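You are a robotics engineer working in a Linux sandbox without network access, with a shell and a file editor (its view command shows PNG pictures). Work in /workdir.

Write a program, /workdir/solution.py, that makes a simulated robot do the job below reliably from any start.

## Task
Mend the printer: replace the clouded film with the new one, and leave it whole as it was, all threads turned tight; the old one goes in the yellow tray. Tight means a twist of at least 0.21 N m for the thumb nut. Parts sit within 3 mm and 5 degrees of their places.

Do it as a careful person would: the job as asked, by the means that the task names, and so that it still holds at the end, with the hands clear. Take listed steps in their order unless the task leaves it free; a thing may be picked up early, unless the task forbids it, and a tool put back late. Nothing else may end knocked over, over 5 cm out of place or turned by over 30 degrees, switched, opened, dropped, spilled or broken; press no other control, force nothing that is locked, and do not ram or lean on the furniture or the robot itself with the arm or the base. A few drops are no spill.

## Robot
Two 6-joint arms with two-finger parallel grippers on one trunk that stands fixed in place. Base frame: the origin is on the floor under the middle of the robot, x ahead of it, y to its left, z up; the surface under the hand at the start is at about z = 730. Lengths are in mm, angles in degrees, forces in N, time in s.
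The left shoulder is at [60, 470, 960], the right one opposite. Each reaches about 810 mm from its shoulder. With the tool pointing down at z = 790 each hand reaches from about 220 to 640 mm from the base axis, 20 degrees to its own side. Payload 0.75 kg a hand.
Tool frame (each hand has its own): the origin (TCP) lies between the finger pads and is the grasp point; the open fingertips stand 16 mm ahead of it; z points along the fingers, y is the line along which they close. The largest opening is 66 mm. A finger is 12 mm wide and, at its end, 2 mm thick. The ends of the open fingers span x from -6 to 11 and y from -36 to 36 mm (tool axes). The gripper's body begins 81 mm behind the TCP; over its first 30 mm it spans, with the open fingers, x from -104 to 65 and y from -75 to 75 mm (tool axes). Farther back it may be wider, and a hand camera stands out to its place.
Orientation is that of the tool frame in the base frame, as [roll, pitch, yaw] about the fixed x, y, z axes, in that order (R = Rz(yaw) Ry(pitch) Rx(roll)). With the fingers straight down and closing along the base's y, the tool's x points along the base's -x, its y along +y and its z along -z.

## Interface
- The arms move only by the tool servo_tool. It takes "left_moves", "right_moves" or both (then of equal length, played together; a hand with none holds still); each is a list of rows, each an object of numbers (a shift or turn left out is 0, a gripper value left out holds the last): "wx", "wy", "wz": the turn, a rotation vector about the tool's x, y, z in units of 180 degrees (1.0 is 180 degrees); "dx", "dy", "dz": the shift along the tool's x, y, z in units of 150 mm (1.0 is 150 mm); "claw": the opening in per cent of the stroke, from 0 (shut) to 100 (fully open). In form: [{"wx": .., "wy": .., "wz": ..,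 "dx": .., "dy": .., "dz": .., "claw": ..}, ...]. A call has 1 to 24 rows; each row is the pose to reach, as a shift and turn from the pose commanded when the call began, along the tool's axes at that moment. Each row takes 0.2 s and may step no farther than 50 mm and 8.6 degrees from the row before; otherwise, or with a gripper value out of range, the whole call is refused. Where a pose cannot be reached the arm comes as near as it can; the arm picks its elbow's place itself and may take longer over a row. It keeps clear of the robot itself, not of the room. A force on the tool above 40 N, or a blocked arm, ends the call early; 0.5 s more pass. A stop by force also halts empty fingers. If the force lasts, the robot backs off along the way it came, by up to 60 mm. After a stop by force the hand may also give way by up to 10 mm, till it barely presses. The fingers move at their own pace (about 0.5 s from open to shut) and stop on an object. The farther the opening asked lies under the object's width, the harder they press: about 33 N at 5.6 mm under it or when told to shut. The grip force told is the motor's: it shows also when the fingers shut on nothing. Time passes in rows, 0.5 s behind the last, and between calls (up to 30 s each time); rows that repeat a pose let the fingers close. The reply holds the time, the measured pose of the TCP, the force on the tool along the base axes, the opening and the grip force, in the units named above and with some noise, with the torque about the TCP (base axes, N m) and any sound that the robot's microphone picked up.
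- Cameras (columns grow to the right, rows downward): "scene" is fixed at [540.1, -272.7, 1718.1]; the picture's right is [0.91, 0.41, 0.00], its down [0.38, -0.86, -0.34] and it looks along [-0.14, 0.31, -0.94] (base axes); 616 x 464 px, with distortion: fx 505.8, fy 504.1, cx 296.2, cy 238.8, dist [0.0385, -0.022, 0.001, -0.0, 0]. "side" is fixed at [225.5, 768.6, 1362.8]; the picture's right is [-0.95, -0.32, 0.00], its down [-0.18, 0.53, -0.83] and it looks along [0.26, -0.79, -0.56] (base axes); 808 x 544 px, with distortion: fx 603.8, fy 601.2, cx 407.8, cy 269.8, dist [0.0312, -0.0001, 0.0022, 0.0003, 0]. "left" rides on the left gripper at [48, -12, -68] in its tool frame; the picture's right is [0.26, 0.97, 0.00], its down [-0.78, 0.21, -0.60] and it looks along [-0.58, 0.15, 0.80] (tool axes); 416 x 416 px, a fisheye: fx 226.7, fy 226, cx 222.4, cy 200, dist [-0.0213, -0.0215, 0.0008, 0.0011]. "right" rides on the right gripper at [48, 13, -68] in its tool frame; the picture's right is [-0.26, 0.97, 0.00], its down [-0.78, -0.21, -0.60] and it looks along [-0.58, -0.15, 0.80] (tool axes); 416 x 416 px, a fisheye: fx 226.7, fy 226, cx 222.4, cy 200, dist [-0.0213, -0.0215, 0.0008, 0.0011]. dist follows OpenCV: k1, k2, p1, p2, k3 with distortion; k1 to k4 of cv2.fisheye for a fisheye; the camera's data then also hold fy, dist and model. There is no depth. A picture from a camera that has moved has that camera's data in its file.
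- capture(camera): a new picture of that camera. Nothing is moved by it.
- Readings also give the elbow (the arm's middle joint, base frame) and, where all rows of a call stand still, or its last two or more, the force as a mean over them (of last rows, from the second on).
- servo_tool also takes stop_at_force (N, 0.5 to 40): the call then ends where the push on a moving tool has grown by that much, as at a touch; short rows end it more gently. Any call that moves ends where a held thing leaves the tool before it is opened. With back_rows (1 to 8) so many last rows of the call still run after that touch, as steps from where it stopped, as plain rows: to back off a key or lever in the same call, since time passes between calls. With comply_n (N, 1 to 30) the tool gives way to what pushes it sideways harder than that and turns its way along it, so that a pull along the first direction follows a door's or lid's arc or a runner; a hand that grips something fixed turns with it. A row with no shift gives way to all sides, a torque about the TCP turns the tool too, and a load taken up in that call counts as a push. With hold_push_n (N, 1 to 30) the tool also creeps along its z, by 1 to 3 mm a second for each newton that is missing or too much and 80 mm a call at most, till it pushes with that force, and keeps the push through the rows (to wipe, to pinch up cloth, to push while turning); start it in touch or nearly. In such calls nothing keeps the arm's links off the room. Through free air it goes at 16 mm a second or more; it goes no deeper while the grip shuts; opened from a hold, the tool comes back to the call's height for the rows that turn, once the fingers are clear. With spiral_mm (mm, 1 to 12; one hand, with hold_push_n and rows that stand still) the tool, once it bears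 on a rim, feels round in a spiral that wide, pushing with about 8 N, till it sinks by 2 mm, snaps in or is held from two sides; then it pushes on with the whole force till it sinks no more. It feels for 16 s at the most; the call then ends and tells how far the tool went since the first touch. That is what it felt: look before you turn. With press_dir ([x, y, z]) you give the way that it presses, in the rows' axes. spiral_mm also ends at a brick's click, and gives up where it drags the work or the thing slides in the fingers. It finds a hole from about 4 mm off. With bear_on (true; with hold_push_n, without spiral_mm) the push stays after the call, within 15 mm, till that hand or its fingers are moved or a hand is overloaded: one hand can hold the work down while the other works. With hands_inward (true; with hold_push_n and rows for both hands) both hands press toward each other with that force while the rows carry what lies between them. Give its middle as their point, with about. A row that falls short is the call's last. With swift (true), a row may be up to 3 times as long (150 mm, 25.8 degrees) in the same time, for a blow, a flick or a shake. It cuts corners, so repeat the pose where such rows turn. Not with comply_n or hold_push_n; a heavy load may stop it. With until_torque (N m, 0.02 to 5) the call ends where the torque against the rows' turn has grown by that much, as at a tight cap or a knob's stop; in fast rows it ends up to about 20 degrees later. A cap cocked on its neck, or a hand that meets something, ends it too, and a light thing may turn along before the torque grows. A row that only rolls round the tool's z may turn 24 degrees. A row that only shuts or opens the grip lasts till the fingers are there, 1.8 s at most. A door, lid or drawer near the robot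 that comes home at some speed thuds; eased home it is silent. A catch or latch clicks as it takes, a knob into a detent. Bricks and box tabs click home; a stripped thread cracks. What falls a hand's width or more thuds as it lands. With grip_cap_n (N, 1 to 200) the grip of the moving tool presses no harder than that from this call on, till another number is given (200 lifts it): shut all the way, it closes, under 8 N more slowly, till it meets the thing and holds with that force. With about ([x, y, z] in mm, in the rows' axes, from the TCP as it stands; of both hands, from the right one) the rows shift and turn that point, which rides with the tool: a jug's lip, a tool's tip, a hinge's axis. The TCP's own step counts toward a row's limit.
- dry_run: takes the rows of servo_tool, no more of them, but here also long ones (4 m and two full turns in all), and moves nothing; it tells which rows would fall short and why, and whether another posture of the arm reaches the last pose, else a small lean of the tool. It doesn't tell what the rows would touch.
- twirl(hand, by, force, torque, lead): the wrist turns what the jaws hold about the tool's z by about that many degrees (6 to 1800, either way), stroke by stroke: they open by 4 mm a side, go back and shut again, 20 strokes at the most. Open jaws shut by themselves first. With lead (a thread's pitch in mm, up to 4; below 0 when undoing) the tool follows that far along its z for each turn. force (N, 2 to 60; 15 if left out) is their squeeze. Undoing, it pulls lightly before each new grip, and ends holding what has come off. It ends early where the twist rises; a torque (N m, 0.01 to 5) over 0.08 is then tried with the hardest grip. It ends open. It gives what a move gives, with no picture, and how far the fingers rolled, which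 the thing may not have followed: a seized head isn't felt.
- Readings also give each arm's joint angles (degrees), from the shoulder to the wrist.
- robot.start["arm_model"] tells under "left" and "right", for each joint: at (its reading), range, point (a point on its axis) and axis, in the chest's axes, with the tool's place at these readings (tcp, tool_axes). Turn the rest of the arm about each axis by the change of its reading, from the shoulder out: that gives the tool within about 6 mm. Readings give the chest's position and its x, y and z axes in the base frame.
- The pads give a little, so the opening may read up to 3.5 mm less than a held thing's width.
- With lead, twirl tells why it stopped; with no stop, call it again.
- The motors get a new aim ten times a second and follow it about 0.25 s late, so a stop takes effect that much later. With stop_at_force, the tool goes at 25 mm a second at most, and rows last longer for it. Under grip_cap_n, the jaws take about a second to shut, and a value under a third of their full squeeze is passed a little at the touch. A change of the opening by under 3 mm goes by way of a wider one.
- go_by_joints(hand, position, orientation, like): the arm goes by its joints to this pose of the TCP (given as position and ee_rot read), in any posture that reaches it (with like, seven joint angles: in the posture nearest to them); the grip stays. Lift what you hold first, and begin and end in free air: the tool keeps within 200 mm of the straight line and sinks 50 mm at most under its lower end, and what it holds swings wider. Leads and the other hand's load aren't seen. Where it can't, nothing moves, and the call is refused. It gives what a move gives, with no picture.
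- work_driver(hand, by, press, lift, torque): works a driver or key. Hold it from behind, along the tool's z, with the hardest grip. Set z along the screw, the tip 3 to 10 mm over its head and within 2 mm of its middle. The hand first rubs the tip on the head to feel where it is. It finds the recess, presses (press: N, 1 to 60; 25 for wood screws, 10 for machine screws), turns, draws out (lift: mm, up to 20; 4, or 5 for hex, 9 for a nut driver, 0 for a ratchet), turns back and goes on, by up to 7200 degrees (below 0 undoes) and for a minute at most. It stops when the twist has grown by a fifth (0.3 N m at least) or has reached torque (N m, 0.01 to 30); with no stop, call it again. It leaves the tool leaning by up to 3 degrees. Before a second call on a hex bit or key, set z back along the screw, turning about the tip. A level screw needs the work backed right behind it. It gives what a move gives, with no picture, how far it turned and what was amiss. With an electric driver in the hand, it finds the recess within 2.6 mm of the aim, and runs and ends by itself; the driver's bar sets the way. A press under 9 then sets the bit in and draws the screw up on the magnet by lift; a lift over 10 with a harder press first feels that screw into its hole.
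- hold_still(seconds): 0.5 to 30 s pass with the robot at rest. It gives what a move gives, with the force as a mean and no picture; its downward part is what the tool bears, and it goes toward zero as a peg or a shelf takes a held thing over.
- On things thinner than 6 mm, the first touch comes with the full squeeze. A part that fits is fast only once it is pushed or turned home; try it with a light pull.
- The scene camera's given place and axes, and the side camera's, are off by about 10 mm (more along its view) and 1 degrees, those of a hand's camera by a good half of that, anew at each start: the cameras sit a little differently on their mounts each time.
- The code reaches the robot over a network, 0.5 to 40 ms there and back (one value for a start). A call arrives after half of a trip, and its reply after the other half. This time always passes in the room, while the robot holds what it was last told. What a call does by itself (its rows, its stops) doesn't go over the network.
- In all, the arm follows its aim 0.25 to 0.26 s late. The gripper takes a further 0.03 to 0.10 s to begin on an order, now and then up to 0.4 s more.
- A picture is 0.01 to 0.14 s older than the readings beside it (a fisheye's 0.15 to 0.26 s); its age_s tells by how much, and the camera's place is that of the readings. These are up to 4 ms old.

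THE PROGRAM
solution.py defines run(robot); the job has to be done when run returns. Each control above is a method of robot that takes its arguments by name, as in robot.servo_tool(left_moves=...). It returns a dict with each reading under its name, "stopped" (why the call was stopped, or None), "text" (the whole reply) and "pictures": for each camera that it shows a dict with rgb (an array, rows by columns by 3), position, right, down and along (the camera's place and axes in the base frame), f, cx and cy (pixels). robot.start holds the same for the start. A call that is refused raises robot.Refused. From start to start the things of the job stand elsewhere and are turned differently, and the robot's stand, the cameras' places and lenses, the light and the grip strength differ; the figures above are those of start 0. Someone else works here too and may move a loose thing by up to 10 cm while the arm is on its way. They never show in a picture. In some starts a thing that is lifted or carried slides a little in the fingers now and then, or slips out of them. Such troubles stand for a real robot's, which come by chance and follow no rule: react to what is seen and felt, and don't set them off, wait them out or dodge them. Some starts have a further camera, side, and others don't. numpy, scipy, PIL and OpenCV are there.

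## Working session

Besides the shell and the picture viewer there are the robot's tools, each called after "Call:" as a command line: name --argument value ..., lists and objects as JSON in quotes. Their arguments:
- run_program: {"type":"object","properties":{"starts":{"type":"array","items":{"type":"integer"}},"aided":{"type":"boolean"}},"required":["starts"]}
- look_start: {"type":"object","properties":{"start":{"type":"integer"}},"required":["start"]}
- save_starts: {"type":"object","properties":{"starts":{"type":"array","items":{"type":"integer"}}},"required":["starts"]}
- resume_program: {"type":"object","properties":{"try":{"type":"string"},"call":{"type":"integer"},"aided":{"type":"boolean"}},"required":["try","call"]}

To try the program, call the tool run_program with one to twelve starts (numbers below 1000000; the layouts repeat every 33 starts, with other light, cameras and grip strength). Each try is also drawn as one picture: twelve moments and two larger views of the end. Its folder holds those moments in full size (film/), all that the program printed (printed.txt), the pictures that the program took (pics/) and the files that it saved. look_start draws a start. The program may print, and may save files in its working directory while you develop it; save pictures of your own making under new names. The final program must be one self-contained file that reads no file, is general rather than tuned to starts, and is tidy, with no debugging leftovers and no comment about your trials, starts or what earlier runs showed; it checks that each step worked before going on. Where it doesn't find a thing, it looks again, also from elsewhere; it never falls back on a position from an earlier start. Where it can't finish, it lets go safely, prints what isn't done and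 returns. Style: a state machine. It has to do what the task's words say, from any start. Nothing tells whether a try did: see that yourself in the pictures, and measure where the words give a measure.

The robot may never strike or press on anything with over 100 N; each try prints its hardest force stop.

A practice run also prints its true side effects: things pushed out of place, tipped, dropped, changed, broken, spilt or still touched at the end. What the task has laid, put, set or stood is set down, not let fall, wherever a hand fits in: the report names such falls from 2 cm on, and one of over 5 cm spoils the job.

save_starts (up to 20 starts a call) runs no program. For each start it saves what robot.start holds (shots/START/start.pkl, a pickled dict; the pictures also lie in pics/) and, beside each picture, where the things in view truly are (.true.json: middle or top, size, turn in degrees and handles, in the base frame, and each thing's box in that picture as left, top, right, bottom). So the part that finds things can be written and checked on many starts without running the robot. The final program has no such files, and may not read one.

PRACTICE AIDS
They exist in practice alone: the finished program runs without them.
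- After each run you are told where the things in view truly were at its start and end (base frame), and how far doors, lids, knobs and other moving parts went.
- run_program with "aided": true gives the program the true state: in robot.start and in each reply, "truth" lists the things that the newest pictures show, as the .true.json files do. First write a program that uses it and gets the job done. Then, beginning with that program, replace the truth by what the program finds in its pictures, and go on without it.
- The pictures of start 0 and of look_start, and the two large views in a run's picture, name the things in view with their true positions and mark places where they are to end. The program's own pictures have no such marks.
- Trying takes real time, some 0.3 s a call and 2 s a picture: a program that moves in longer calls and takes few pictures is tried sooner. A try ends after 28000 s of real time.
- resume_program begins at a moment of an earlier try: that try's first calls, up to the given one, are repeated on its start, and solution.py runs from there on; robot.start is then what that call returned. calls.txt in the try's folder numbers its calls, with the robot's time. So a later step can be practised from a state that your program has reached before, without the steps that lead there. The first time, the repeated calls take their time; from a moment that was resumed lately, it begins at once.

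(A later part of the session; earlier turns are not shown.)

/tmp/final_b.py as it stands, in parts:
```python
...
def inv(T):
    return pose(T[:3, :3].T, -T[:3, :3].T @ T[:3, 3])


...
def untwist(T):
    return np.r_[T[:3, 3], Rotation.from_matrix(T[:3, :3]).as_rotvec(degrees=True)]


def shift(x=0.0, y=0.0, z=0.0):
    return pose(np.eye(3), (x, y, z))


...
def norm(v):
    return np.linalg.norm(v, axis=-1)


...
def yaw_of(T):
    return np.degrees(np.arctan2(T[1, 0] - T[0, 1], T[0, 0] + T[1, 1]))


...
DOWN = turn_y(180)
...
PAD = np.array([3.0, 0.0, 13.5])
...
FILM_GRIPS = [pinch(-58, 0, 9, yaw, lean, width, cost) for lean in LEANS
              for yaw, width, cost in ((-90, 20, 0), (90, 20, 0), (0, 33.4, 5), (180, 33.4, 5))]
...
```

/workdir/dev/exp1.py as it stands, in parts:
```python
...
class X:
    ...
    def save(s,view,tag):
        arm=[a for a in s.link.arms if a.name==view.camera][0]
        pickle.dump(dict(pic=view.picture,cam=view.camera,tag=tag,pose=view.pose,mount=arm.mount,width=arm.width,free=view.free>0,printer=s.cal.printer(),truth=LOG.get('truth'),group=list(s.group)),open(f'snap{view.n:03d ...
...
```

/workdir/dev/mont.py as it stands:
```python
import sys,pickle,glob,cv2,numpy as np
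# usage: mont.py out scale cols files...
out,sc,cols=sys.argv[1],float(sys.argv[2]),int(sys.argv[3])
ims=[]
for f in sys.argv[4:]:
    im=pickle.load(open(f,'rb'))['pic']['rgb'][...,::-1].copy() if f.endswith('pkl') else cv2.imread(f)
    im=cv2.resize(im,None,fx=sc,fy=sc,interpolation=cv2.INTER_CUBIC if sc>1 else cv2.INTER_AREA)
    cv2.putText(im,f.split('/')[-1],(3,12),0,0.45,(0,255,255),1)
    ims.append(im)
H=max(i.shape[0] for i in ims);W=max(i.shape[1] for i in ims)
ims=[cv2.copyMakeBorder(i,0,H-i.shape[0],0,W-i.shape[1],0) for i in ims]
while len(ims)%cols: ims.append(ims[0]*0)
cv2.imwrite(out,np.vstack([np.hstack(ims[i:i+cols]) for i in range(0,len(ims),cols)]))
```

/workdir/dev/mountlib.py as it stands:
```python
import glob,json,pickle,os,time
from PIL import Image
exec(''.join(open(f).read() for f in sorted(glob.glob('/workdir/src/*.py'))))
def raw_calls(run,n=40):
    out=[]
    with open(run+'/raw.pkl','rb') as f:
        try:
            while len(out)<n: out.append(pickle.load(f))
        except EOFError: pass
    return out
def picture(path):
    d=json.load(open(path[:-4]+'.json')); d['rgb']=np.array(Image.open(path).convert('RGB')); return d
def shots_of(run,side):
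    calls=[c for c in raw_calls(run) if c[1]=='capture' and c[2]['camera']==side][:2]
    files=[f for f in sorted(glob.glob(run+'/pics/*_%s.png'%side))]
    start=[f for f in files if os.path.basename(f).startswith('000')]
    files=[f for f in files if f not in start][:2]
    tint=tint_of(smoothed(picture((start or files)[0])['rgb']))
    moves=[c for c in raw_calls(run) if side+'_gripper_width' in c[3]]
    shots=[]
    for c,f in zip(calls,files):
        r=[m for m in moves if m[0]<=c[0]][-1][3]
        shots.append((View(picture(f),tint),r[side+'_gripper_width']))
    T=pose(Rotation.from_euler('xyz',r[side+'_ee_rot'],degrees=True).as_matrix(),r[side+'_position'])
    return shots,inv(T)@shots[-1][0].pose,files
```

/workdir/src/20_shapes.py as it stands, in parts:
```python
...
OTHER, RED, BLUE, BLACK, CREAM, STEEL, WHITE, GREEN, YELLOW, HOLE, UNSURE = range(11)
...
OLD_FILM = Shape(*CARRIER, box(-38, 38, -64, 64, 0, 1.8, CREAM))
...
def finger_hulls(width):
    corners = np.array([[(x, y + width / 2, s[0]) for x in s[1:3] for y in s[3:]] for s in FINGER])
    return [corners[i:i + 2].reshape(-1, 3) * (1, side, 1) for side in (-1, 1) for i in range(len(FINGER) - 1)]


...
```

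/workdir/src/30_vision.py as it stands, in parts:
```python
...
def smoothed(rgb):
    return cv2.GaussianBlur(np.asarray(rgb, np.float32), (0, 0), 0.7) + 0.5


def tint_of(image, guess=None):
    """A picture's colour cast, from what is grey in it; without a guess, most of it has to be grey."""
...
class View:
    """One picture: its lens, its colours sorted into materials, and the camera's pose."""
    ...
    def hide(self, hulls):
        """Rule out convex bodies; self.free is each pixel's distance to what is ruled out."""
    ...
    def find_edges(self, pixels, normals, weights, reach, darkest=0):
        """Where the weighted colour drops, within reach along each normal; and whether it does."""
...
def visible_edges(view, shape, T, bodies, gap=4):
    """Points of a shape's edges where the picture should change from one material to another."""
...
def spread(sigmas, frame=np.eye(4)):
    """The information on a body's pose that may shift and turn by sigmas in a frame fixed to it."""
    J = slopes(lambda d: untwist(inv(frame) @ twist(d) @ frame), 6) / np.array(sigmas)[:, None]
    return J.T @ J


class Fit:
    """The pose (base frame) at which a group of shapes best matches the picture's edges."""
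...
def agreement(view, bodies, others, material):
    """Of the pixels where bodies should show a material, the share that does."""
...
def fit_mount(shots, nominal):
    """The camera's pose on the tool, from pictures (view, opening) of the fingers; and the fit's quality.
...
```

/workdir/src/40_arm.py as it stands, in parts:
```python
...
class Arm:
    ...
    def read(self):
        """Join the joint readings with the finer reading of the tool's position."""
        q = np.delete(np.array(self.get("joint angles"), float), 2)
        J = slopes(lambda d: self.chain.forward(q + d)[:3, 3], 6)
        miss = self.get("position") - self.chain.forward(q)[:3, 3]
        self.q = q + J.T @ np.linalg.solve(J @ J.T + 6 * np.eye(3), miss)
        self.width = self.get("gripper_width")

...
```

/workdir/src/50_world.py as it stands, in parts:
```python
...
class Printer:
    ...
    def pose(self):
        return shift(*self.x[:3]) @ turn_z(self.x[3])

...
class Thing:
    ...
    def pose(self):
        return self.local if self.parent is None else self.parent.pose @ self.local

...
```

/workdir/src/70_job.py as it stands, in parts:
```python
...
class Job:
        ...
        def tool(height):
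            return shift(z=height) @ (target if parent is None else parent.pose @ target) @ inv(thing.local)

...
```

View /tmp/x.png

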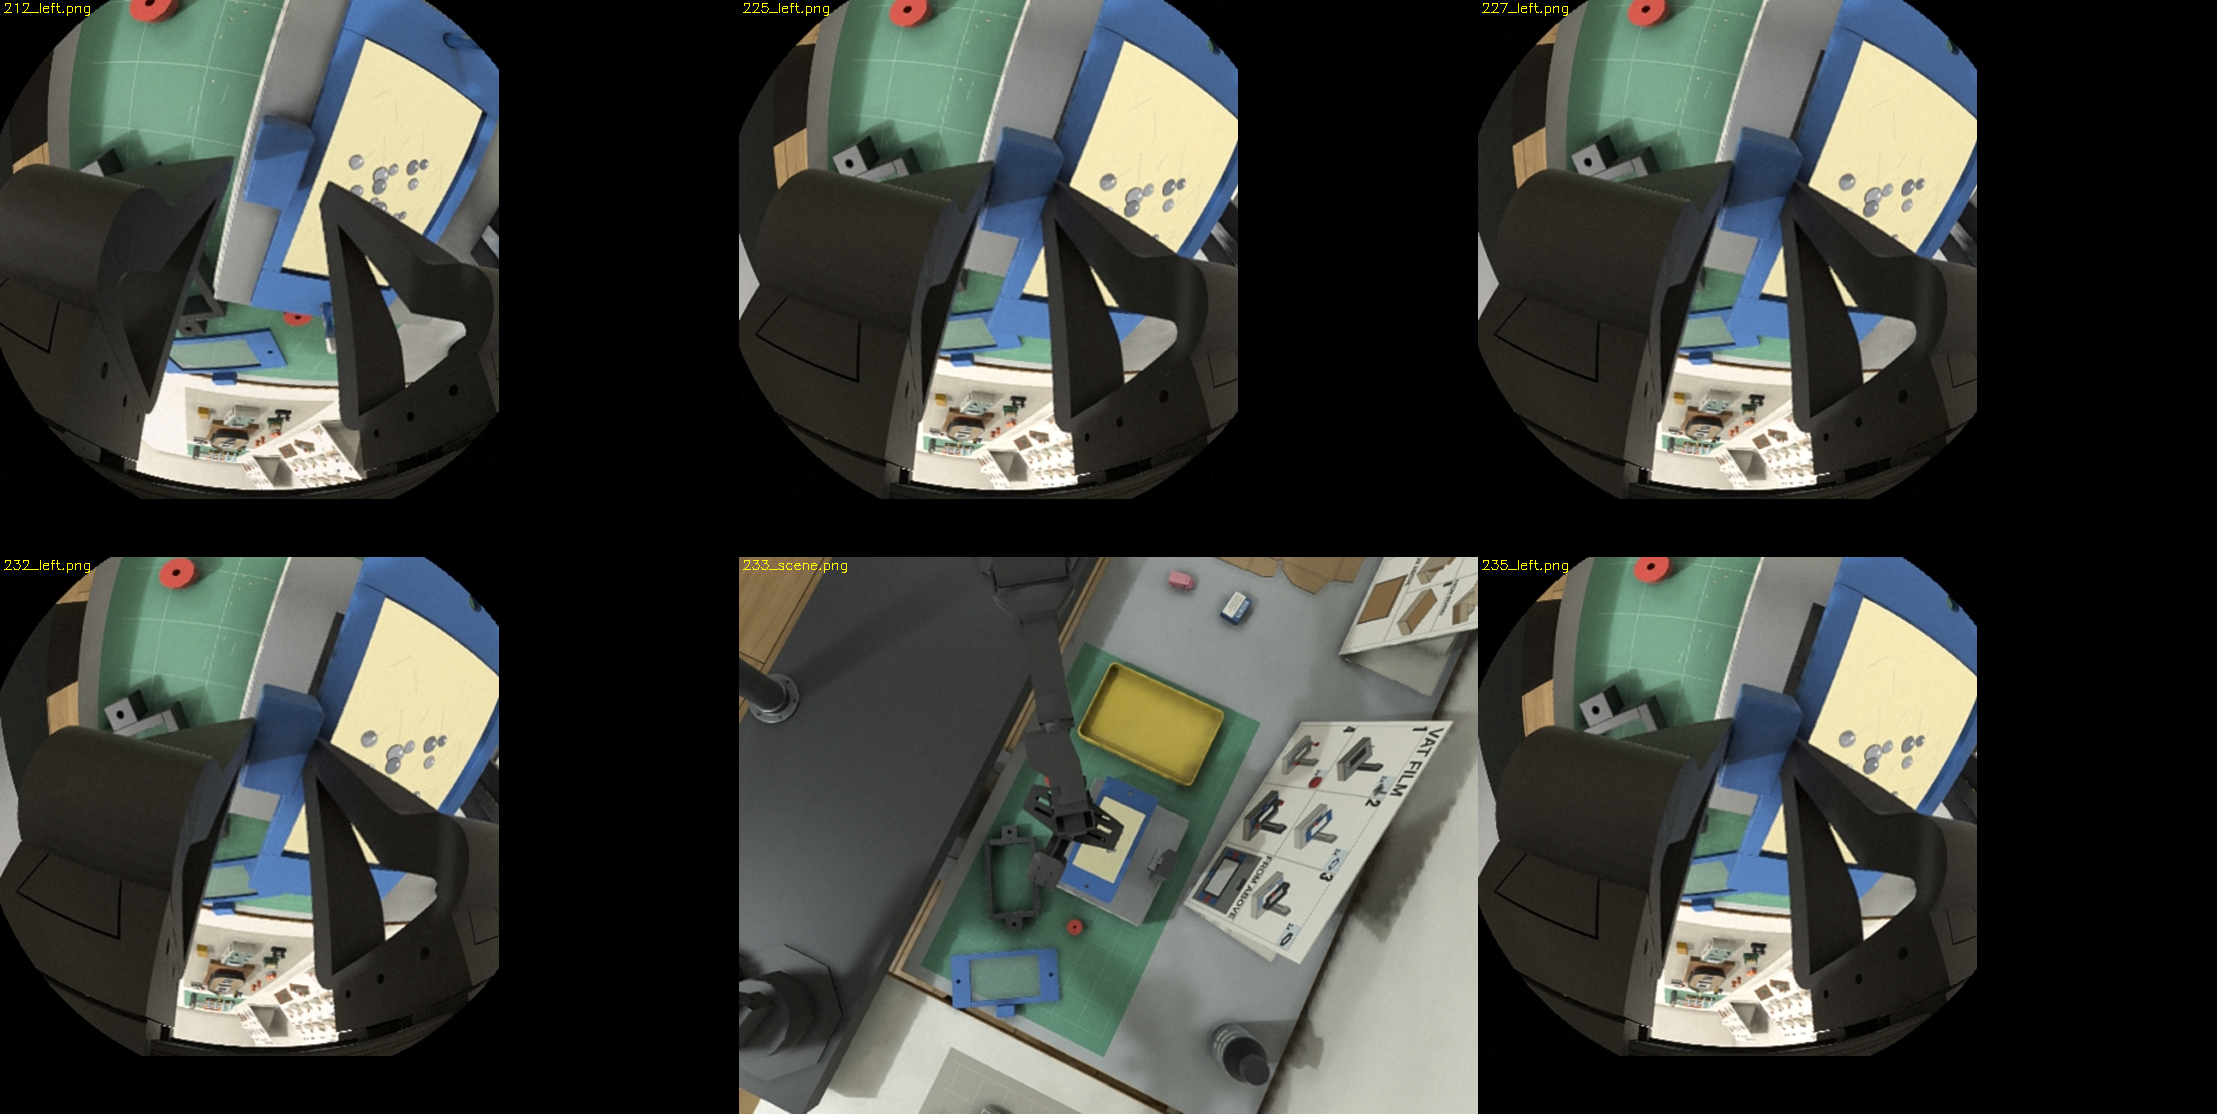

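```bash
cd /workdir && cat src/30_vision.py; grep -n "FILM" -A12 src/20_shapes.py | sed -n 1,90p; cat src/45_grips.py
```

```text
# ---------------------------------------------------------------------------
# Pictures
# ---------------------------------------------------------------------------

MAT_BRIGHTNESS = 135
# Hue and its tolerance, least saturation and least value.
COLOURS = {GREEN: (150, 28, 0.16, 48), CREAM: (55, 25, 0.11, 130), YELLOW: (52, 14, 0.42, 50),
           BLUE: (215, 22, 0.3, 35), RED: (3, 16, 0.36, 40)}
TELLING = (RED, BLUE, BLACK, CREAM, YELLOW)
CELL = 3.0
GRID = np.stack(np.meshgrid(np.arange(150, 780, CELL), np.arange(-660, 660, CELL), indexing="ij"), -1)

# CONTRAST[a, b] weighs red, green and blue so that material a comes out above b.
CONTRAST = np.zeros((UNSURE + 1, UNSURE + 1, 3), np.float32)
for _a, _others, _weights in [
        (RED, [OTHER, GREEN, BLUE, BLACK, CREAM, STEEL, WHITE, YELLOW], (1, -1, 0)),
        (BLUE, [OTHER, GREEN, BLACK, CREAM, STEEL, WHITE, YELLOW], (-0.4, -0.6, 1)),
        (BLACK, [CREAM, STEEL, WHITE, YELLOW], (-1 / 3, -1 / 3, -1 / 3)),
        (BLACK, [OTHER], (0.8, -1.5, 0)),
        (BLACK, [GREEN], (1.3, -1.3, 0)),
        (HOLE, [BLACK], (-1 / 3, -1 / 3, -1 / 3)),
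        (YELLOW, [OTHER, GREEN, STEEL, WHITE], (1, 0, -1))]:
    CONTRAST[_a, _others], CONTRAST[_others, _a] = _weights, np.negative(_weights)


def sample(image, pixels):
    p = pixels.astype(np.float32)
    return cv2.remap(image, p[..., 0], p[..., 1], cv2.INTER_LINEAR)


def smoothed(rgb):
    return cv2.GaussianBlur(np.asarray(rgb, np.float32), (0, 0), 0.7) + 0.5


def tint_of(image, guess=None):
    """A picture's colour cast, from what is grey in it; without a guess, most of it has to be grey."""
    tint, unclipped = np.ones(3, np.float32) if guess is None else guess, image.max(2) < 240
    for most in (1.0, 0.3, 0.12)[guess is not None:]:
        _, saturation, value = cv2.split(cv2.cvtColor(image / tint, cv2.COLOR_RGB2HSV))
        grey = image[(saturation < most) & (value > 30) & unclipped]
        if len(grey) > 500:
            tint = np.median(grey / grey[:, 1:2], axis=0)
    return tint


class View:
    """One picture: its lens, its colours sorted into materials, and the camera's pose."""

    def __init__(self, picture, tint):
        self.focal = np.array([picture["f"], picture.get("fy", picture["f"])])
        self.centre = np.array([picture["cx"], picture["cy"]])
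        self.dist = np.array(picture.get("dist", np.zeros(5)))
        self.fisheye = picture.get("model") == "fisheye"
        axes = np.array([picture[k] for k in ("right", "down", "along")]).T
        self.pose = pose(Rotation.from_matrix(axes).as_matrix(), picture["position"])
        self.image = self.balanced(smoothed(picture["rgb"]), tint)
        self.labels = self.labelled(self.image)
        self.over_mat = cv2.blur(np.float32(self.labels == GREEN), (21, 21)) > 0.1
        rows, columns = self.labels.shape
        self.pixels = np.stack(np.meshgrid(np.arange(columns), np.arange(rows)), -1)
        self.hide([])

    @staticmethod
    def balanced(image, tint):
        """The picture without its colour cast, and with its brightness set by the green mat."""
        image = image / tint_of(image, tint)
        mat = image[View.labelled(image) == GREEN, 1]
        return image * np.float32(MAT_BRIGHTNESS / np.percentile(mat, 70)) if len(mat) > 500 else image

    @staticmethod
    def labelled(image):
        hue, saturation, value = cv2.split(cv2.cvtColor(image, cv2.COLOR_RGB2HSV))
        labels = np.where(value < 80, BLACK, OTHER).astype(np.uint8)
        for material, (middle, span, least_saturation, least_value) in COLOURS.items():
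            coloured = (saturation > least_saturation) & (value > least_value)
            labels[coloured & (np.abs(wrap(hue - middle)) < span)] = material
        return labels

    def covered(self, hulls):
        """The pixels that convex bodies (base frame) cover."""
        mask = np.zeros(self.labels.shape, np.uint8)
        mix = np.linspace(0, 1, 6)[:, None, None, None]
        for hull in hulls:
            corners = apply(inv(self.pose), hull)
            points = (corners[:, None] * mix + corners[None] * (1 - mix)).reshape(-1, 3)
            points = points[points[:, 2] > (0.05 if self.fisheye else 0.6) * norm(points)]
            if len(points):
                cv2.fillConvexPoly(mask, cv2.convexHull(np.round(self.project(points)).astype(np.int32)), 1)
        return mask > 0

    def hide(self, hulls):
        """Rule out convex bodies; self.free is each pixel's distance to what is ruled out."""
        seen = np.zeros(self.labels.shape, np.uint8)
        seen[2:-2, 2:-2] = 1
        if self.fisheye:
            seen[norm(self.pixels - self.centre) > 1.025 * self.focal[0]] = 0
        seen[self.covered(hulls)] = 0
        self.free = cv2.distanceTransform(seen, cv2.DIST_L2, 3)

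    def from_above(self, image, height):
        """What an image of this view shows on a level plane, cell by cell of the grid."""
        return self.at(image, self.project(apply(inv(self.pose), np.dstack([GRID, np.full(GRID.shape[:2], height)]))))

    def stretch(self, radius):
        k, s = self.dist, radius * radius
        return 1 + s * (k[0] + s * (k[1] + (s * (k[2] + s * k[3]) if self.fisheye else 0)))

    def project(self, points):
        side = np.hypot(points[..., 0], points[..., 1]) + 1e-9
        radius = np.arctan2(side, points[..., 2])
        radius = np.minimum(radius, 1.6) if self.fisheye else np.tan(np.minimum(radius, 1.0))
        return points[..., :2] * (radius * self.stretch(radius) / side)[..., None] * self.focal + self.centre

    def rays(self, pixels):
        xy = (pixels - self.centre) / self.focal
        radius = side = norm(xy) + 1e-9
        for _ in range(8):
            radius = np.minimum(side / self.stretch(radius), 1.6)
        angle = radius if self.fisheye else np.arctan(radius)
        return np.concatenate([xy * (np.sin(angle) / side)[..., None], np.cos(angle)[..., None]], -1)

    def at(self, image, pixels):
        p = np.clip(np.round(pixels).astype(int), 0, np.array(image.shape[1::-1]) - 1)
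        return image[p[..., 1], p[..., 0]]

    def across(self, points, directions):
        """Pixels of points on edges, and the unit normals of those edges in the picture."""
        pixels = self.project(points)
        along = self.project(points + directions * 1e-4) - pixels
        along /= norm(along)[:, None] + 1e-12
        return pixels, np.c_[along[:, 1], -along[:, 0]]

    def find_edges(self, pixels, normals, weights, reach, darkest=0):
        """Where the weighted colour drops, within reach along each normal; and whether it does."""
        t = np.arange(-reach - 3, reach + 3.1, 0.5)
        line = pixels[:, None] + normals[:, None] * t[:, None]
        colour = np.maximum(sample(self.image, line), darkest)
        value, light = (colour * weights[:, None]).sum(2), colour.mean(2)
        drop = (value[:, :-4] - value[:, 4:]) * (sample(self.free, line)[:, 2:-2] > 2)
        share = drop / (np.maximum(light[:, :-4], light[:, 4:]) + 15)
        t = t[2:-2]
        peak = (drop[:, 4:-4] >= drop[:, 3:-5]) & (drop[:, 4:-4] > drop[:, 5:-3])
        score = peak * share[:, 4:-4] * np.exp(-0.5 * (t[4:-4] / reach) ** 2)
        row, best = np.arange(len(pixels)), score.argmax(1) + 4
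        near = best[:, None] + np.arange(-4, 5)
        mass = np.maximum(drop[row[:, None], near] - 0.5 * drop[row, best][:, None], 1e-6)
        found = pixels + normals * ((mass * t[near]).sum(1) / mass.sum(1))[:, None]
        return found, (score.max(1) > 0) & (share[row, best] > 0.08)


def cast(bodies, rays):
    depth, material = np.full(len(rays), np.inf), np.zeros(len(rays), int)
    for shape, T in bodies:
        d, m = shape.cast(T, rays)
        material, depth = np.where(d < depth, m, material), np.minimum(d, depth)
    return depth, material


def visible_edges(view, shape, T, bodies, gap=4):
    """Points of a shape's edges where the picture should change from one material to another."""
    ends = apply(T, shape.edges)
    length = norm(ends[:, 1] - ends[:, 0]) * view.focal[0] / np.maximum(norm(ends.mean(1)), 40)
    count = np.round(length / gap + 0.3).astype(int)
    edge = np.repeat(np.arange(len(count)), count)
    part = (np.arange(len(edge)) - np.repeat(np.cumsum(count) - count, count) + 0.5) / count[edge]
    direction = ends[edge, 1] - ends[edge, 0]
    points = ends[edge, 0] + direction * part[:, None]
    pixels, normals = view.across(points, direction)
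    keep = (points[:, 2] > 5) & (view.at(view.free, pixels) > 4)
    points, pixels, normals = points[keep], pixels[keep], normals[keep]
    if not len(points):
        return points, pixels, normals, np.zeros((0, 3))
    beside = view.rays(pixels[:, None] + normals[:, None] * np.array([-2.5, -0.02, 0.02, 2.5])[:, None])
    depth, material = (a.reshape(-1, 4) for a in cast(bodies, beside.reshape(-1, 3)))
    material[(material == OTHER) & view.at(view.over_mat, pixels)[:, None]] = GREEN
    weights = CONTRAST[material[:, 1], material[:, 2]]
    keep = ((np.abs(depth[:, 1:3].min(1) - norm(points)) < 1 + 0.004 * norm(points)) & weights.any(1)
            & (material[:, 0] == material[:, 1]) & (material[:, 2] == material[:, 3]))
    return points[keep], pixels[keep], normals[keep], weights[keep]


def solve_pose(view, T, points, found, normals, scale, guess, belief):
    """Move T so that its points lie on the found edges; belief is the information on the guess."""
    for _ in range(4):
        seen = apply(T, points)
        pixels = view.project(seen)
        miss = ((pixels - found) * normals).sum(1)
        rate = np.stack([((view.project(seen + 0.01 * axis) - pixels) * normals).sum(1) * 100
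                         for axis in T[:3, :3].T], 1)
        J = np.c_[rate, np.radians(np.cross(points, rate))]
        weight = 1 / (1 + (miss / scale) ** 2) ** 2 / max(scale, 1.0) ** 2
        information = J.T @ (J * weight[:, None])
        pull = J.T @ (weight * miss) + belief @ untwist(inv(guess) @ T)
        T = T @ twist(-np.linalg.solve(information + belief, pull))
    return T, miss, information


def spread(sigmas, frame=np.eye(4)):
    """The information on a body's pose that may shift and turn by sigmas in a frame fixed to it."""
    J = slopes(lambda d: untwist(inv(frame) @ twist(d) @ frame), 6) / np.array(sigmas)[:, None]
    return J.T @ J


class Fit:
    """The pose (base frame) at which a group of shapes best matches the picture's edges."""

    def __init__(self, view, group, guess, belief, others, reach=6, start=None):
        camera = inv(view.pose)
        others = [(shape, camera @ T) for shape, T in others]
        T = camera @ (guess if start is None else start)
        self.pose, self.quality, self.count, self.information = guess, 0.0, 0, np.zeros((6, 6))
        for reach in [r for r in (20, 14, 9, 6, 4, 3, 2, 2) if r <= reach]:
            bodies = [(shape, T @ place) for shape, place in group]
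            lists = [visible_edges(view, *body, bodies + others) for body in bodies]
            points, pixels, normals, weights = (np.concatenate(a) for a in zip(*lists))
            if len(points) < 8:
                return
            found, ok = view.find_edges(pixels, normals, weights, reach)
            T, miss, self.information = solve_pose(view, T, apply(inv(T), points[ok]), found[ok], normals[ok],
                                                   reach / 2, camera @ guess, belief)
        self.pose, self.count = view.pose @ T, int((np.abs(miss) < 1.2).sum())
        self.quality = self.count / len(points)


def agreement(view, bodies, others, material):
    """Of the pixels where bodies should show a material, the share that does."""
    camera = inv(view.pose)
    pixels = view.pixels[view.covered([apply(T, h) for shape, T in bodies for h in shape.hulls]) & (view.free > 0)]
    pixels = pixels[::1 + len(pixels) // 1500]
    if not len(pixels):
        return 0.0
    own, other = (cast([(shape, camera @ T) for shape, T in group], view.rays(pixels)) for group in (bodies, others))
    pixels = pixels[(own[1] == material) & (own[0] < other[0] + 3)]
    return (view.at(view.labels, pixels) == material).sum() / (len(pixels) + 5)


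def propose(view, group, floor, period, hidden=False, area=True, count=3):
    """Level poses on a floor at which a group of shapes covers its own colours, the best first."""
    half, far = 42, 1e5
    line = np.arange(-half, half + 1) * CELL
    material = cast([(shape, shift(z=-far) @ T) for shape, T in group], block(line, line, [-far]) / far)[1]
    materials = [m for m in TELLING if (material == m).sum() > 10]
    yaws = np.arange(0.0, period, 6 if period > 30 else 30)
    scores = np.zeros((len(yaws), *GRID.shape[:2]), np.float32)
    for m in materials:
        inside = np.float32(material == m).reshape(len(line), -1)
        around = cv2.dilate(inside, np.ones((7, 7))) - inside
        kernel = (inside / inside.sum() - around / around.sum()) / len(materials)
        height = np.median([apply(T, hull)[:, 2].mean() for shape, T in group for hull in shape.hulls_of(m)])
        seen = view.from_above(np.where((view.free == 0) | hidden, UNSURE, view.labels), floor + height)
        seen = np.float32((seen == m) + 0.15 * (seen == UNSURE))
        for score, yaw in zip(scores, yaws):
            turned = cv2.warpAffine(kernel, cv2.getRotationMatrix2D((half, half), yaw, 1), kernel.shape)
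            score += cv2.filter2D(seen, -1, turned, borderType=cv2.BORDER_CONSTANT) * area
    for _ in range(count):
        k, i, j = np.unravel_index(scores.argmax(), scores.shape)
        if scores[k, i, j] < 0.2:
            return
        LOG['score'] = scores[k, i, j]  #DBG
        yield shift(*GRID[i, j], floor) @ turn_z(yaws[k])
        apart = np.abs((yaws - yaws[k] + period / 2) % period - period / 2)
        scores[apart < 45, max(i - 8, 0):i + 9, max(j - 8, 0):j + 9] = 0


def aim_roughly(view, bodies, span=9):
    """The turn about the camera (base frame) that best lays the bodies over their colours."""
    rays = view.rays(view.pixels[::4, ::4].reshape(-1, 2))
    material = cast([(shape, inv(view.pose) @ T) for shape, T in bodies], rays)[1]
    keep = np.flatnonzero(np.isin(material, TELLING))
    keep = keep[::1 + len(keep) // 1000]
    rays, material = rays[keep], material[keep]
    weight = 1 / np.sqrt(np.bincount(material, minlength=1)[material])

    def score(turn):
        pixels = view.project(apply(turn, rays))
        return weight @ np.where(view.at(view.free, pixels) > 0, view.at(view.labels, pixels) == material, 0.4)

    angles = np.arange(-span, span + 1)
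    best = max((leaned([a, b, c]) for a in angles for b in angles for c in (-8, -4, 0, 4, 8)), key=score)
    return view.pose @ best @ inv(view.pose)


def fit_mount(shots, nominal):
    """The camera's pose on the tool, from pictures (view, opening) of the fingers; and the fit's quality.

    The wide search takes all dark shades as one, so that an edge within a finger doesn't pass for its outline.
    """
    best = nominal, 0.0
    for offset in sorted(product((0, 12, -12), repeat=3), key=norm):
        T = inv(nominal @ shift(*offset))
        for reach in (24, 24, 14, 8, 4, 3):
            lists, darkest = [], 70 if reach > 4 else 0
            for view, width in shots:
                for side in (-1, 1):
                    for (a, b), count, way in zip(FINGER_EDGES, (6, 30, 20), (-side, -side, side)):
                        points = (np.linspace(a, b, count) + (0, width / 2, 0)) * (1, side, 1)
                        pixels, normals = view.across(apply(T, points), T[:3, :3] @ ((b - a) * (1, side, 1)) * way)
                        dark = np.tile(CONTRAST[WHITE, BLACK], (count, 1))
                        lists.append((points, *view.find_edges(pixels, -normals, dark, reach, darkest), normals))
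            points, found, ok, normals = (np.concatenate(a) for a in zip(*lists))
            T, miss, _ = solve_pose(view, T, points[ok], found[ok], normals[ok], reach / 2,
                                    inv(nominal), spread((8, 8, 8, 0.8, 0.8, 0.8)))
        best = max(best, (inv(T), (np.abs(miss) < 0.8).sum() / len(ok)), key=lambda b: b[1])
        if best[1] > 0.9:
            break
    return best



80:TABLE, DECK, STUD_Y, STUD_TOP, FILM_TOP, FRAME_TOP = 730.0, 60.0, 86.0, 42.0, 6.0, 32.0
81-TAB = Shape(box(-68, -48, -16.7, 16.7, 0, 20, BLUE))
82-CARRIER = [*ring(48, 98, 38, 64, 1.8, 6, BLUE), *ring(48, 98, 44, 72, 0, 1.8, BLUE), *TAB.prisms]
83:NEW_FILM = Shape(*CARRIER)
84:OLD_FILM = Shape(*CARRIER, box(-38, 38, -64, 64, 0, 1.8, CREAM))
85-FRAME = Shape(*ring(46.8, 73.9, 38.7, 64.4, 0, 26, BLACK),
86-              box(-13.9, 13.9, 73.9, 98, 0, 26, BLACK), box(-13.9, 13.9, -98, -73.9, 0, 26, BLACK),
87-              *[disc(0, y, 4, 25, 26.02, HOLE) for y in (-STUD_Y, STUD_Y)])
88-NUT = Shape(disc(0, 0, 14, 5, 20, RED), disc(0, 0, 9, 0, 5, YELLOW), disc(0, 0, 3.1, -0.02, 20.02, BLACK))
89-FLATS = range(15, 360, 30)
90-NUT_ON_ITS_SIDE = [NUT.tipped(90, flat) for flat in FLATS]
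91-TRAY = Shape(*ring(78.5, 118.5, 74, 114, 0, 24, YELLOW), box(-74, 74, -114, 114, 0, 4, YELLOW))
92-PRINTER = Shape(box(-70.5, 114.3, -104, 104, -3, 0, STEEL), box(-72, 116.7, -106, 106, -58, -3, WHITE),
93-                box(92.5, 111.2, -21.6, 21.6, 0, 155, BLACK),
94-                box(76, 94, -18, 18, 118, 148, UNSURE), box(86, 94, -6, 6, 0, 155, UNSURE),
95-                *[disc(0, y, 3.2, 0, STUD_TOP, UNSURE, 6) for y in (-STUD_Y, STUD_Y)])
96-SCREEN = Shape(box(-35, 35, -61.5, 61.5, -1, 0.2, BLACK))
# ---------------------------------------------------------------------------
# Grips
# ---------------------------------------------------------------------------

PAD = np.array([3.0, 0.0, 13.5])
NUT_WIDTH = 27.0
# tool is the tool's pose in the thing's frame.
Grip = namedtuple("Grip", "tool width cost")


def pinch(x, y, height, yaw, lean, width, cost=0.0, pad=PAD[0]):
    """A grip across a width at (x, y) of a thing, with the fingertips down to a height, leaning about the pads."""
    tip = 2.5 * abs(np.cos(np.radians(lean))) + 4.5 * abs(np.sin(np.radians(lean)))
    tool = shift(x, y, height + tip) @ turn_z(yaw) @ turn_y(-lean) @ DOWN @ shift(-pad, 0, -PAD[2])
    return Grip(tool, width, cost + (lean / 15) ** 2)


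def backed_off(tool, distance):
    """A tool pose raised in the plane of the pads; close to the platform, it is also drawn away from that."""
    way = np.array([float(tool[0, 3] < PLATFORM_EDGE + 40), 0, 1])
    way -= (way @ tool[:3, 1]) * tool[:3, 1]
    return shift(*way * distance / norm(way)) @ tool


def sets_down(tool):
    """Whether a tool pose is one for setting a thing down."""
    return tilt_of(tool @ DOWN) < 55 and abs(tool[2, 1]) < 0.2


def nut_grip(yaw, lean, firm=False):
    """On the wrist's axis, a nut is turned by one joint alone; in the middle of the pads, it is held more firmly."""
    return pinch(0, 0, 7.5, yaw, lean, NUT_WIDTH, pad=2.5 if lean or firm else 0.0)


LEANS = (0, 10, -10, 20, -20, 30, -30, 40, -40, 50)
# The steep leans are for a nut that lies on its side or upside down.
NUT_GRIPS = ([nut_grip(yaw, lean) for yaw in FLATS for lean in LEANS]
             + [pinch(0, 0, 6.5, yaw, lean, NUT_WIDTH) for yaw in FLATS for lean in (45, -45, 90, -90, 135, -135)])
# The frame is taken off its middle, toward the camera, which then sees one of its ends.
FRAME_GRIPS = [pinch(x, y, height, yaw, lean, 8, cost) for x in (-42.8, 42.8) for y, yaw in ((30, -90), (-30, 90))
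               for height, cost in ((5, 0), (14, 1.5)) for lean in LEANS]
FRAME_GRIPS += [pinch(x, y, 5, yaw, lean, 9.5, cost=20) for x in (-27, 27) for y in (-69.2, 69.2)
                for yaw in (0, 180) for lean in LEANS]
FILM_GRIPS = [pinch(-58, 0, 9, yaw, lean, width, cost) for lean in LEANS
              for yaw, width, cost in ((-90, 20, 0), (90, 20, 0), (0, 33.4, 5), (180, 33.4, 5))]
# A film's low rim gives a poor hold; it serves where the tab is out of reach.
FILM_GRIPS += [pinch(43, 0, 3, yaw, lean, 10, cost=40) for yaw in (-90, 90) for lean in LEANS]
```

```bash
cd /workdir && grep -n "def capture" -A32 src/40_arm.py; cat > dev/held.py <<'EOF'
import sys
exec(open('/workdir/dev/mountlib.py').read())
def held_view(run,pic,side='left',width=19):
    shots,nom,files=shots_of(run,side)
    mount,q=fit_mount(shots,nom)
    start=sorted(glob.glob(run+'/pics/000_%s.png'%side))
    tint=tint_of(smoothed(picture((start or files)[0])['rgb']))
    v=View(picture(run+'/pics/'+pic),tint)
    v.pose=mount
    return v,mount,q
EOF
grep -n "def hand_hulls\|def hand_points\|def hulls" -A14 src/*.py | head -80
```

```text
252:    def capture(self, camera, mounted=True):
253-        """A view with the robot itself ruled out."""
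254-        picture = self.call("capture", camera=camera)["pictures"][camera]
255-        view = View(picture, self.tints.get(camera))
256-        view.n = LOG['calls']; view.picture = picture; view.camera = camera  #DBG
257-        if camera == "scene" and self.scene_camera is not None:
258-            view.pose = self.scene_camera
259-        hulls = []
260-        for arm in self.arms:
261-            if arm.name != camera:
262-                hulls += arm.hulls()
263-            elif mounted:
264-                view.pose = arm.pose @ arm.mount
265-                hulls += [apply(arm.pose, h) for h in finger_hulls(arm.width)]
266-        view.hide(hulls)
267-        return view
268-
269-
src/20_shapes.py:33:    def hulls_of(self, material):
src/20_shapes.py-34-        return [hull for hull, m in zip(self.hulls, self.materials) if m == material]
src/20_shapes.py-35-
src/20_shapes.py-36-    def tipped(self, tilt, bearing):
src/20_shapes.py-37-        """Its pose when tipped toward a bearing, with its middle over the same spot and its lowest point at z = 0."""
src/20_shapes.py-38-        T = turn_z(bearing) @ turn_y(tilt) @ turn_z(-bearing)
src/20_shapes.py-39-        return shift(*(self.middle - apply(T, self.middle))[:2], -apply(T, self.points)[:, 2].min()) @ T
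src/20_shapes.py-40-
src/20_shapes.py-41-    def cast(self, T, rays):
src/20_shapes.py-42-        """Distance and material that camera rays meet, with the body at T in the camera's frame."""
src/20_shapes.py-43-        rate = rays @ T[:3, :3] @ self.normals.T
src/20_shapes.py-44-        rate[np.abs(rate) < 1e-9] = 1e-9
src/20_shapes.py-45-        t = (self.offsets - self.normals @ inv(T)[:3, 3]) / rate
src/20_shapes.py-46-        enter = np.maximum.reduceat(np.where(rate < 0, t, -np.inf), self.first, 1)
src/20_shapes.py-47-        leave = np.minimum.reduceat(np.where(rate > 0, t, np.inf), self.first, 1)
--
src/20_shapes.py:127:def hand_points(width):
src/20_shapes.py-128-    """Points on the edges of the hand, for keeping it clear of things."""
src/20_shapes.py-129-    pairs = [(i, i | bit) for i in range(8) for bit in (1, 2, 4) if not i & bit]
src/20_shapes.py-130-    return dotted([(h[i], h[j]) for h in finger_hulls(width) + HAND_BLOCKS for i, j in pairs], 12)
src/20_shapes.py-131-
src/20_shapes.py-132-
--
src/40_arm.py:214:    def hulls(self):
src/40_arm.py-215-        """Convex bodies (base frame) that cover the hand and the arm."""
src/40_arm.py-216-        joint = block(*[(-45, 45)] * 3)
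src/40_arm.py-217-        bones = [apply(self.pose, (0, 0, -HAND)), self.get("elbow"), self.chain.shoulder]
src/40_arm.py-218-        return ([apply(self.pose, h) for h in finger_hulls(self.width) + HAND_BLOCKS]
src/40_arm.py-219-                + [np.r_[joint + a, joint + b] for a, b in zip(bones, bones[1:])])
src/40_arm.py-220-
src/40_arm.py-221-
src/40_arm.py-222-class Link:
src/40_arm.py-223-    """The robot, its latest readings and its two arms."""
src/40_arm.py-224-
src/40_arm.py-225-    def __init__(self, robot):
src/40_arm.py-226-        self.robot, self.reading = robot, dict(robot.start)
src/40_arm.py-227-        self.arms = [Arm(self, "left"), Arm(self, "right")]
src/40_arm.py-228-        self.tints = {camera: tint_of(smoothed(picture["rgb"])) for camera, picture in robot.start["pictures"].items()}
```

```bash
cd /workdir && export OMP_NUM_THREADS=1 OPENBLAS_NUM_THREADS=1 && cat >> dev/held.py <<'EOF'
def draw(v,shape,T,name):
    im=np.clip(v.image,0,255).astype(np.uint8).copy()
    im=cv2.resize(im,None,fx=2,fy=2)
    cam=inv(v.pose); b=[(shape,cam@T)]
    pts,pix,nor,w=visible_edges(v,shape,cam@T,b)
    f,ok=v.find_edges(pix,nor,w,2)
    for p,q,o in zip(pix,f,ok):
        good=o and norm(p-q)<1.2
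        cv2.circle(im,tuple(np.int32(p*2+0.5)),2,(0,255,0) if good else (255,0,0),-1)
    Image.fromarray(im).save(name)
if __name__=='__main__':
    for run,pics in (('060_start770',['225_left.png','232_left.png']),('056_start749',['204_left.png','207_left.png']),('060_start767',['210_left.png','212_left.png'])):
        for pic in pics:
            v,mount,q=held_view('/workdir/runs/'+run,pic)
            v.hide(finger_hulls(19))
            res=[]
            for g in FILM_GRIPS[:20]:
                if g.width>25: continue
                local=inv(g.tool); frame=inv(local)@shift(*PAD)
                belief=spread((4, 1, 4, 1.5, 6, 1.5),frame)
                fit=Fit(v,[(OLD_FILM,shift())],local,belief,[],14)
                res.append((fit.count*fit.quality,fit,g))
            res.sort(key=lambda r:-r[0])
            print(run,pic,'mount q %.2f'%q,mount[:3,3].round(1))
            for s,fit,g in res[:5]:
                print('   yaw',round(yaw_of(g.tool@DOWN)),'lean',round(np.degrees(np.arcsin(-g.tool[2,0]))),'q %.2f'%fit.quality,fit.count,'cream %.2f blue %.2f'%(agreement(v,[(OLD_FILM,fit.pose)],[],CREAM),agreement(v,[(OLD_FILM,fit.pose)],[],BLUE)),untwist(inv(shift(*PAD))@fit.pose@g.tool@shift(*PAD)).round(1))
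            draw(v,OLD_FILM,res[0][1].pose,'/tmp/h_%s_%s'%(run,pic))
EOF
python3 dev/held.py; python3 dev/mont.py /tmp/x.png 0.8 3 /tmp/h_060_start770_225_left.png /tmp/h_056_start749_204_left.png /tmp/h_060_start767_210_left.png
```

```text
Traceback (most recent call last):
  File "/workdir/dev/held.py", line 24, in <module>
    v,mount,q=held_view('/workdir/runs/'+run,pic)
              ~~~~~~~~~^^^^^^^^^^^^^^^^^^^^^^^^^^
  File "/workdir/dev/held.py", line 4, in held_view
    shots,nom,files=shots_of(run,side)
                    ~~~~~~~~^^^^^^^^^^
  File "<string>", line 14, in shots_of
  File "<string>", line 6, in raw_calls
FileNotFoundError: [Errno 2] No such file or directory: '/workdir/runs/060_start770/raw.pkl'
[ WARN:0@0.011] global loadsave.cpp:275 findDecoder imread_('/tmp/h_060_start770_225_left.png'): can't open/read file: check file path/integrity
Traceback (most recent call last):
  File "/workdir/dev/mont.py", line 7, in <module>
    im=cv2.resize(im,None,fx=sc,fy=sc,interpolation=cv2.INTER_CUBIC if sc>1 else cv2.INTER_AREA)
cv2.error: OpenCV(4.12.0) /io/opencv/modules/imgproc/src/resize.cpp:4208: error: (-215:Assertion failed) !ssize.empty() in function 'resize'
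```

View /tmp/x.png

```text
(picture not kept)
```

```bash
cd /workdir && export OMP_NUM_THREADS=1 OPENBLAS_NUM_THREADS=1 && ls runs/060_start770 runs/060_start770/pics | head -30; cat runs/060_start770/pics/225_left.json; python3 - <<'EOF'
s=open('dev/held.py').read()
s=s.replace("""    shots,nom,files=shots_of(run,side)
    mount,q=fit_mount(shots,nom)
    start=sorted(glob.glob(run+'/pics/000_%s.png'%side))
    tint=tint_of(smoothed(picture((start or files)[0])['rgb']))
""","""    files=sorted(glob.glob(run+'/pics/*_%s.png'%side))
    tint=tint_of(smoothed(picture(files[0])['rgb']))
    files=[f for f in files if not os.path.basename(f).startswith('000')][:2]
    s=1 if side=='left' else -1
    nom=pose(Rotation.from_matrix(np.array([[0.26*s,0.97,0],[-0.78,0.21*s,-0.6],[-0.58,0.15*s,0.8]]).T).as_matrix(),[48,-12*s,-68])
    mount,q=fit_mount([(View(picture(f),tint),w) for f,w in zip(files,(66,48))],nom)
""")
open('dev/held.py','w').write(s)
EOF
python3 dev/held.py && python3 dev/mont.py /tmp/x.png 0.8 3 /tmp/h_060_start770_225_left.png /tmp/h_056_start749_204_left.png /tmp/h_060_start767_210_left.png
```

```text
runs/060_start770:
calls.txt
film
film.png
pics
printed.txt
solution.py

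runs/060_start770/pics:
000_left.json
000_left.png
000_right.json
000_right.png
000_scene.json
000_scene.png
000_side.json
000_side.png
004_left.json
004_left.png
007_left.json
007_left.png
011_right.json
011_right.png
014_right.json
014_right.png
015_scene.json
015_scene.png
017_right.json
017_right.png
020_right.json
{"position": [355.0, 68.6, 933.7], "right": [0.9343, 0.3551, -0.0301], "down": [0.2924, -0.7157, 0.6343], "along": [0.2038, -0.6014, -0.7725], "f": 226.7, "cx": 222.4, "cy": 200.0, "fy": 226.0, "dist": [-0.0213, -0.0215, 0.0008, 0.0011], "model": "fisheye", "age_s": 0.182}060_start770 225_left.png mount q 0.96 [ 41.6 -14.3 -71.4]
   yaw -90 lean 10 q 0.86 238 cream 0.00 blue 0.97 [  0.3  -0.    0.2   0.1 -10.3   0.1]
   yaw -90 lean 0 q 0.86 237 cream 0.00 blue 0.97 [ 0.3 -0.   1.   0.1 -0.3  0.1]
   yaw -90 lean -10 q 0.86 237 cream 0.00 blue 0.97 [ 0.3 -0.   0.2  0.1  9.7  0.1]
   yaw -90 lean 20 q 0.86 237 cream 0.00 blue 0.97 [  0.3  -0.   -0.4   0.1 -20.3   0.1]
   yaw -90 lean -20 q 0.41 126 cream 0.00 blue 0.84 [ 2.9 -0.5 -3.7 -0.5  8.2  3.1]
060_start770 232_left.png mount q 0.96 [ 41.6 -14.3 -71.4]
   yaw -90 lean 0 q 0.88 244 cream 0.00 blue 0.97 [ 0.5 -0.   0.8  0.2 -0.3  0.1]
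   yaw -90 lean -10 q 0.88 243 cream 0.00 blue 0.97 [ 0.5 -0.   0.   0.2  9.7  0.1]
   yaw -90 lean 20 q 0.88 243 cream 0.00 blue 0.97 [  0.4  -0.   -0.6   0.2 -20.3   0.1]
   yaw -90 lean -20 q 0.88 243 cream 0.00 blue 0.97 [ 0.5 -0.  -0.6  0.2 19.7  0.2]
   yaw -90 lean 10 q 0.88 242 cream 0.00 blue 0.97 [  0.4  -0.    0.    0.2 -10.3   0.1]
056_start749 204_left.png mount q 0.98 [ 54.9 -14.2 -68.5]
   yaw -90 lean 0 q 0.84 258 cream 0.01 blue 0.97 [-0.2  0.1  0.8 -0.1 -0.1  0.1]
   yaw -90 lean -20 q 0.84 258 cream 0.01 blue 0.97 [-0.2  0.1 -0.6 -0.2 19.9  0.1]
   yaw -90 lean 10 q 0.84 256 cream 0.01 blue 0.97 [ -0.2   0.1   0.1  -0.1 -10.1   0.1]
   yaw -90 lean -10 q 0.84 256 cream 0.01 blue 0.97 [-0.2  0.1  0.1 -0.1  9.9  0.1]
   yaw -90 lean 20 q 0.84 256 cream 0.01 blue 0.97 [ -0.2   0.1  -0.5  -0.1 -20.1   0.1]
056_start749 207_left.png mount q 0.98 [ 54.9 -14.2 -68.5]
   yaw -90 lean 0 q 0.82 251 cream 0.00 blue 0.96 [-0.1  0.1  0.7 -0.2 -0.1  0.1]
   yaw -90 lean 10 q 0.82 251 cream 0.00 blue 0.96 [ -0.1   0.1   0.   -0.1 -10.1   0.1]
   yaw -90 lean -10 q 0.82 251 cream 0.00 blue 0.96 [-0.1  0.1 -0.  -0.2  9.9  0.1]
   yaw -90 lean 20 q 0.82 251 cream 0.00 blue 0.96 [ -0.1   0.1  -0.6  -0.1 -20.    0.1]
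   yaw -90 lean -20 q 0.82 251 cream 0.00 blue 0.96 [-0.1  0.1 -0.6 -0.2 19.9  0.1]
060_start767 210_left.png mount q 0.96 [ 42.2 -11.4 -69.6]
   yaw -90 lean 10 q 0.79 222 cream 0.00 blue 0.96 [ -0.7  -0.2  -1.4   0.  -10.6  -0.1]
   yaw -90 lean -10 q 0.79 222 cream 0.00 blue 0.97 [-0.7 -0.2 -1.4  0.1  9.4 -0.1]
   yaw -90 lean 0 q 0.79 221 cream 0.00 blue 0.97 [-0.7 -0.2 -0.7  0.1 -0.6 -0.1]
   yaw -90 lean 20 q 0.79 221 cream 0.00 blue 0.96 [ -0.7  -0.2  -2.1   0.  -20.6  -0.1]
   yaw -90 lean -20 q 0.44 132 cream 0.00 blue 0.85 [ 1.1 -0.2 -3.8 -0.7  9.2  2.4]
060_start767 212_left.png mount q 0.96 [ 42.2 -11.4 -69.6]
   yaw -90 lean 20 q 0.82 230 cream 0.83 blue 0.96 [ -0.7  -0.1  -2.    0.1 -20.6  -0.1]
   yaw -90 lean 0 q 0.82 229 cream 0.83 blue 0.97 [-0.7 -0.1 -0.7  0.1 -0.6 -0.1]
   yaw -90 lean 10 q 0.82 229 cream 0.83 blue 0.97 [ -0.7  -0.1  -1.4   0.1 -10.6  -0.1]
   yaw -90 lean -10 q 0.82 228 cream 0.83 blue 0.97 [-0.7 -0.1 -1.4  0.1  9.4 -0.1]
   yaw -90 lean -20 q 0.82 228 cream 0.83 blue 0.97 [-0.7 -0.1 -2.   0.1 19.4 -0.1]
```

```bash
cd /workdir && export OMP_NUM_THREADS=1 OPENBLAS_NUM_THREADS=1 && cat > /tmp/t.py <<'EOF'
__name__='x'
exec(open('/workdir/dev/held.py').read())
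for run,pics in (('060_start770',['000_left.png','004_left.png','212_left.png','225_left.png','232_left.png']),('056_start749',['000_left.png','004_left.png','204_left.png','207_left.png']),('060_start767',['000_left.png','004_left.png','210_left.png','212_left.png'])):
    R='/workdir/runs/'+run+'/pics/'
    t0=tint_of(smoothed(picture(R+'000_left.png')['rgb']))
    for pic in pics:
        p=picture(R+pic); t=tint_of(smoothed(p['rgb']),t0)
        v=View(p,t0)
        px=(slice(100,110),slice(345,355))
        print(run,pic,'t0',t0.round(2),'t',t.round(2),'raw',p['rgb'][px].reshape(-1,3).mean(0).round(),'hsv',cv2.cvtColor(v.image,cv2.COLOR_RGB2HSV)[px].reshape(-1,3).mean(0).round(2),np.bincount(v.labels[px].ravel()), 'CREAM',CREAM,'YELLOW',YELLOW)
EOF
python3 /tmp/t.py
```

```text
060_start770 000_left.png t0 [1.03 1.   0.92] t [1.03 1.   0.92] raw [170. 147.  58.] hsv [ 49.41   0.61 136.42] [ 0  0  0  0  5  0  0  0 95] CREAM 4 YELLOW 8
060_start770 004_left.png t0 [1.03 1.   0.92] t [1.04 1.   0.92] raw [159. 142. 116.] hsv [ 34.72   0.18 154.33] [15  0  0  0 85] CREAM 4 YELLOW 8
060_start770 212_left.png t0 [1.03 1.   0.92] t [1.03 1.   0.9 ] raw [238. 228. 178.] hsv [ 54.14   0.14 193.02] [  0   0   0   0 100] CREAM 4 YELLOW 8
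060_start770 225_left.png t0 [1.03 1.   0.92] t [1.05 1.   0.87] raw [245. 233. 183.] hsv [ 59.76   0.09 194.16] [100] CREAM 4 YELLOW 8
060_start770 232_left.png t0 [1.03 1.   0.92] t [1.05 1.   0.86] raw [239. 228. 179.] hsv [ 61.03   0.08 199.44] [100] CREAM 4 YELLOW 8
056_start749 000_left.png t0 [0.97 1.   0.96] t [0.97 1.   0.96] raw [201. 213. 211.] hsv [212.16   0.06 170.29] [100] CREAM 4 YELLOW 8
056_start749 004_left.png t0 [0.97 1.   0.96] t [0.98 1.   0.96] raw [170. 164. 146.] hsv [ 34.06   0.14 173.69] [76  0  0  0 24] CREAM 4 YELLOW 8
056_start749 204_left.png t0 [0.97 1.   0.96] t [0.96 1.   0.95] raw [255. 255. 230.] hsv [ 33.62   0.08 235.49] [100] CREAM 4 YELLOW 8
056_start749 207_left.png t0 [0.97 1.   0.96] t [0.96 1.   0.95] raw [255. 255. 241.] hsv [ 39.45   0.04 224.49] [100] CREAM 4 YELLOW 8
060_start767 000_left.png t0 [1.02 1.   0.94] t [1.02 1.   0.94] raw [217. 218. 216.] hsv [220.63   0.08 184.68] [100] CREAM 4 YELLOW 8
060_start767 004_left.png t0 [1.02 1.   0.94] t [1.03 1.   0.95] raw [164. 146. 123.] hsv [ 33.9    0.18 159.29] [16  0  0  0 84] CREAM 4 YELLOW 8
060_start767 210_left.png t0 [1.02 1.   0.94] t [1.03 1.   0.93] raw [255. 255. 215.] hsv [ 80.12   0.09 183.47] [100] CREAM 4 YELLOW 8
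060_start767 212_left.png t0 [1.02 1.   0.94] t [1.03 1.   0.93] raw [254. 246. 201.] hsv [ 60.56   0.12 189.55] [  0   0   0   0 100] CREAM 4 YELLOW 8
```

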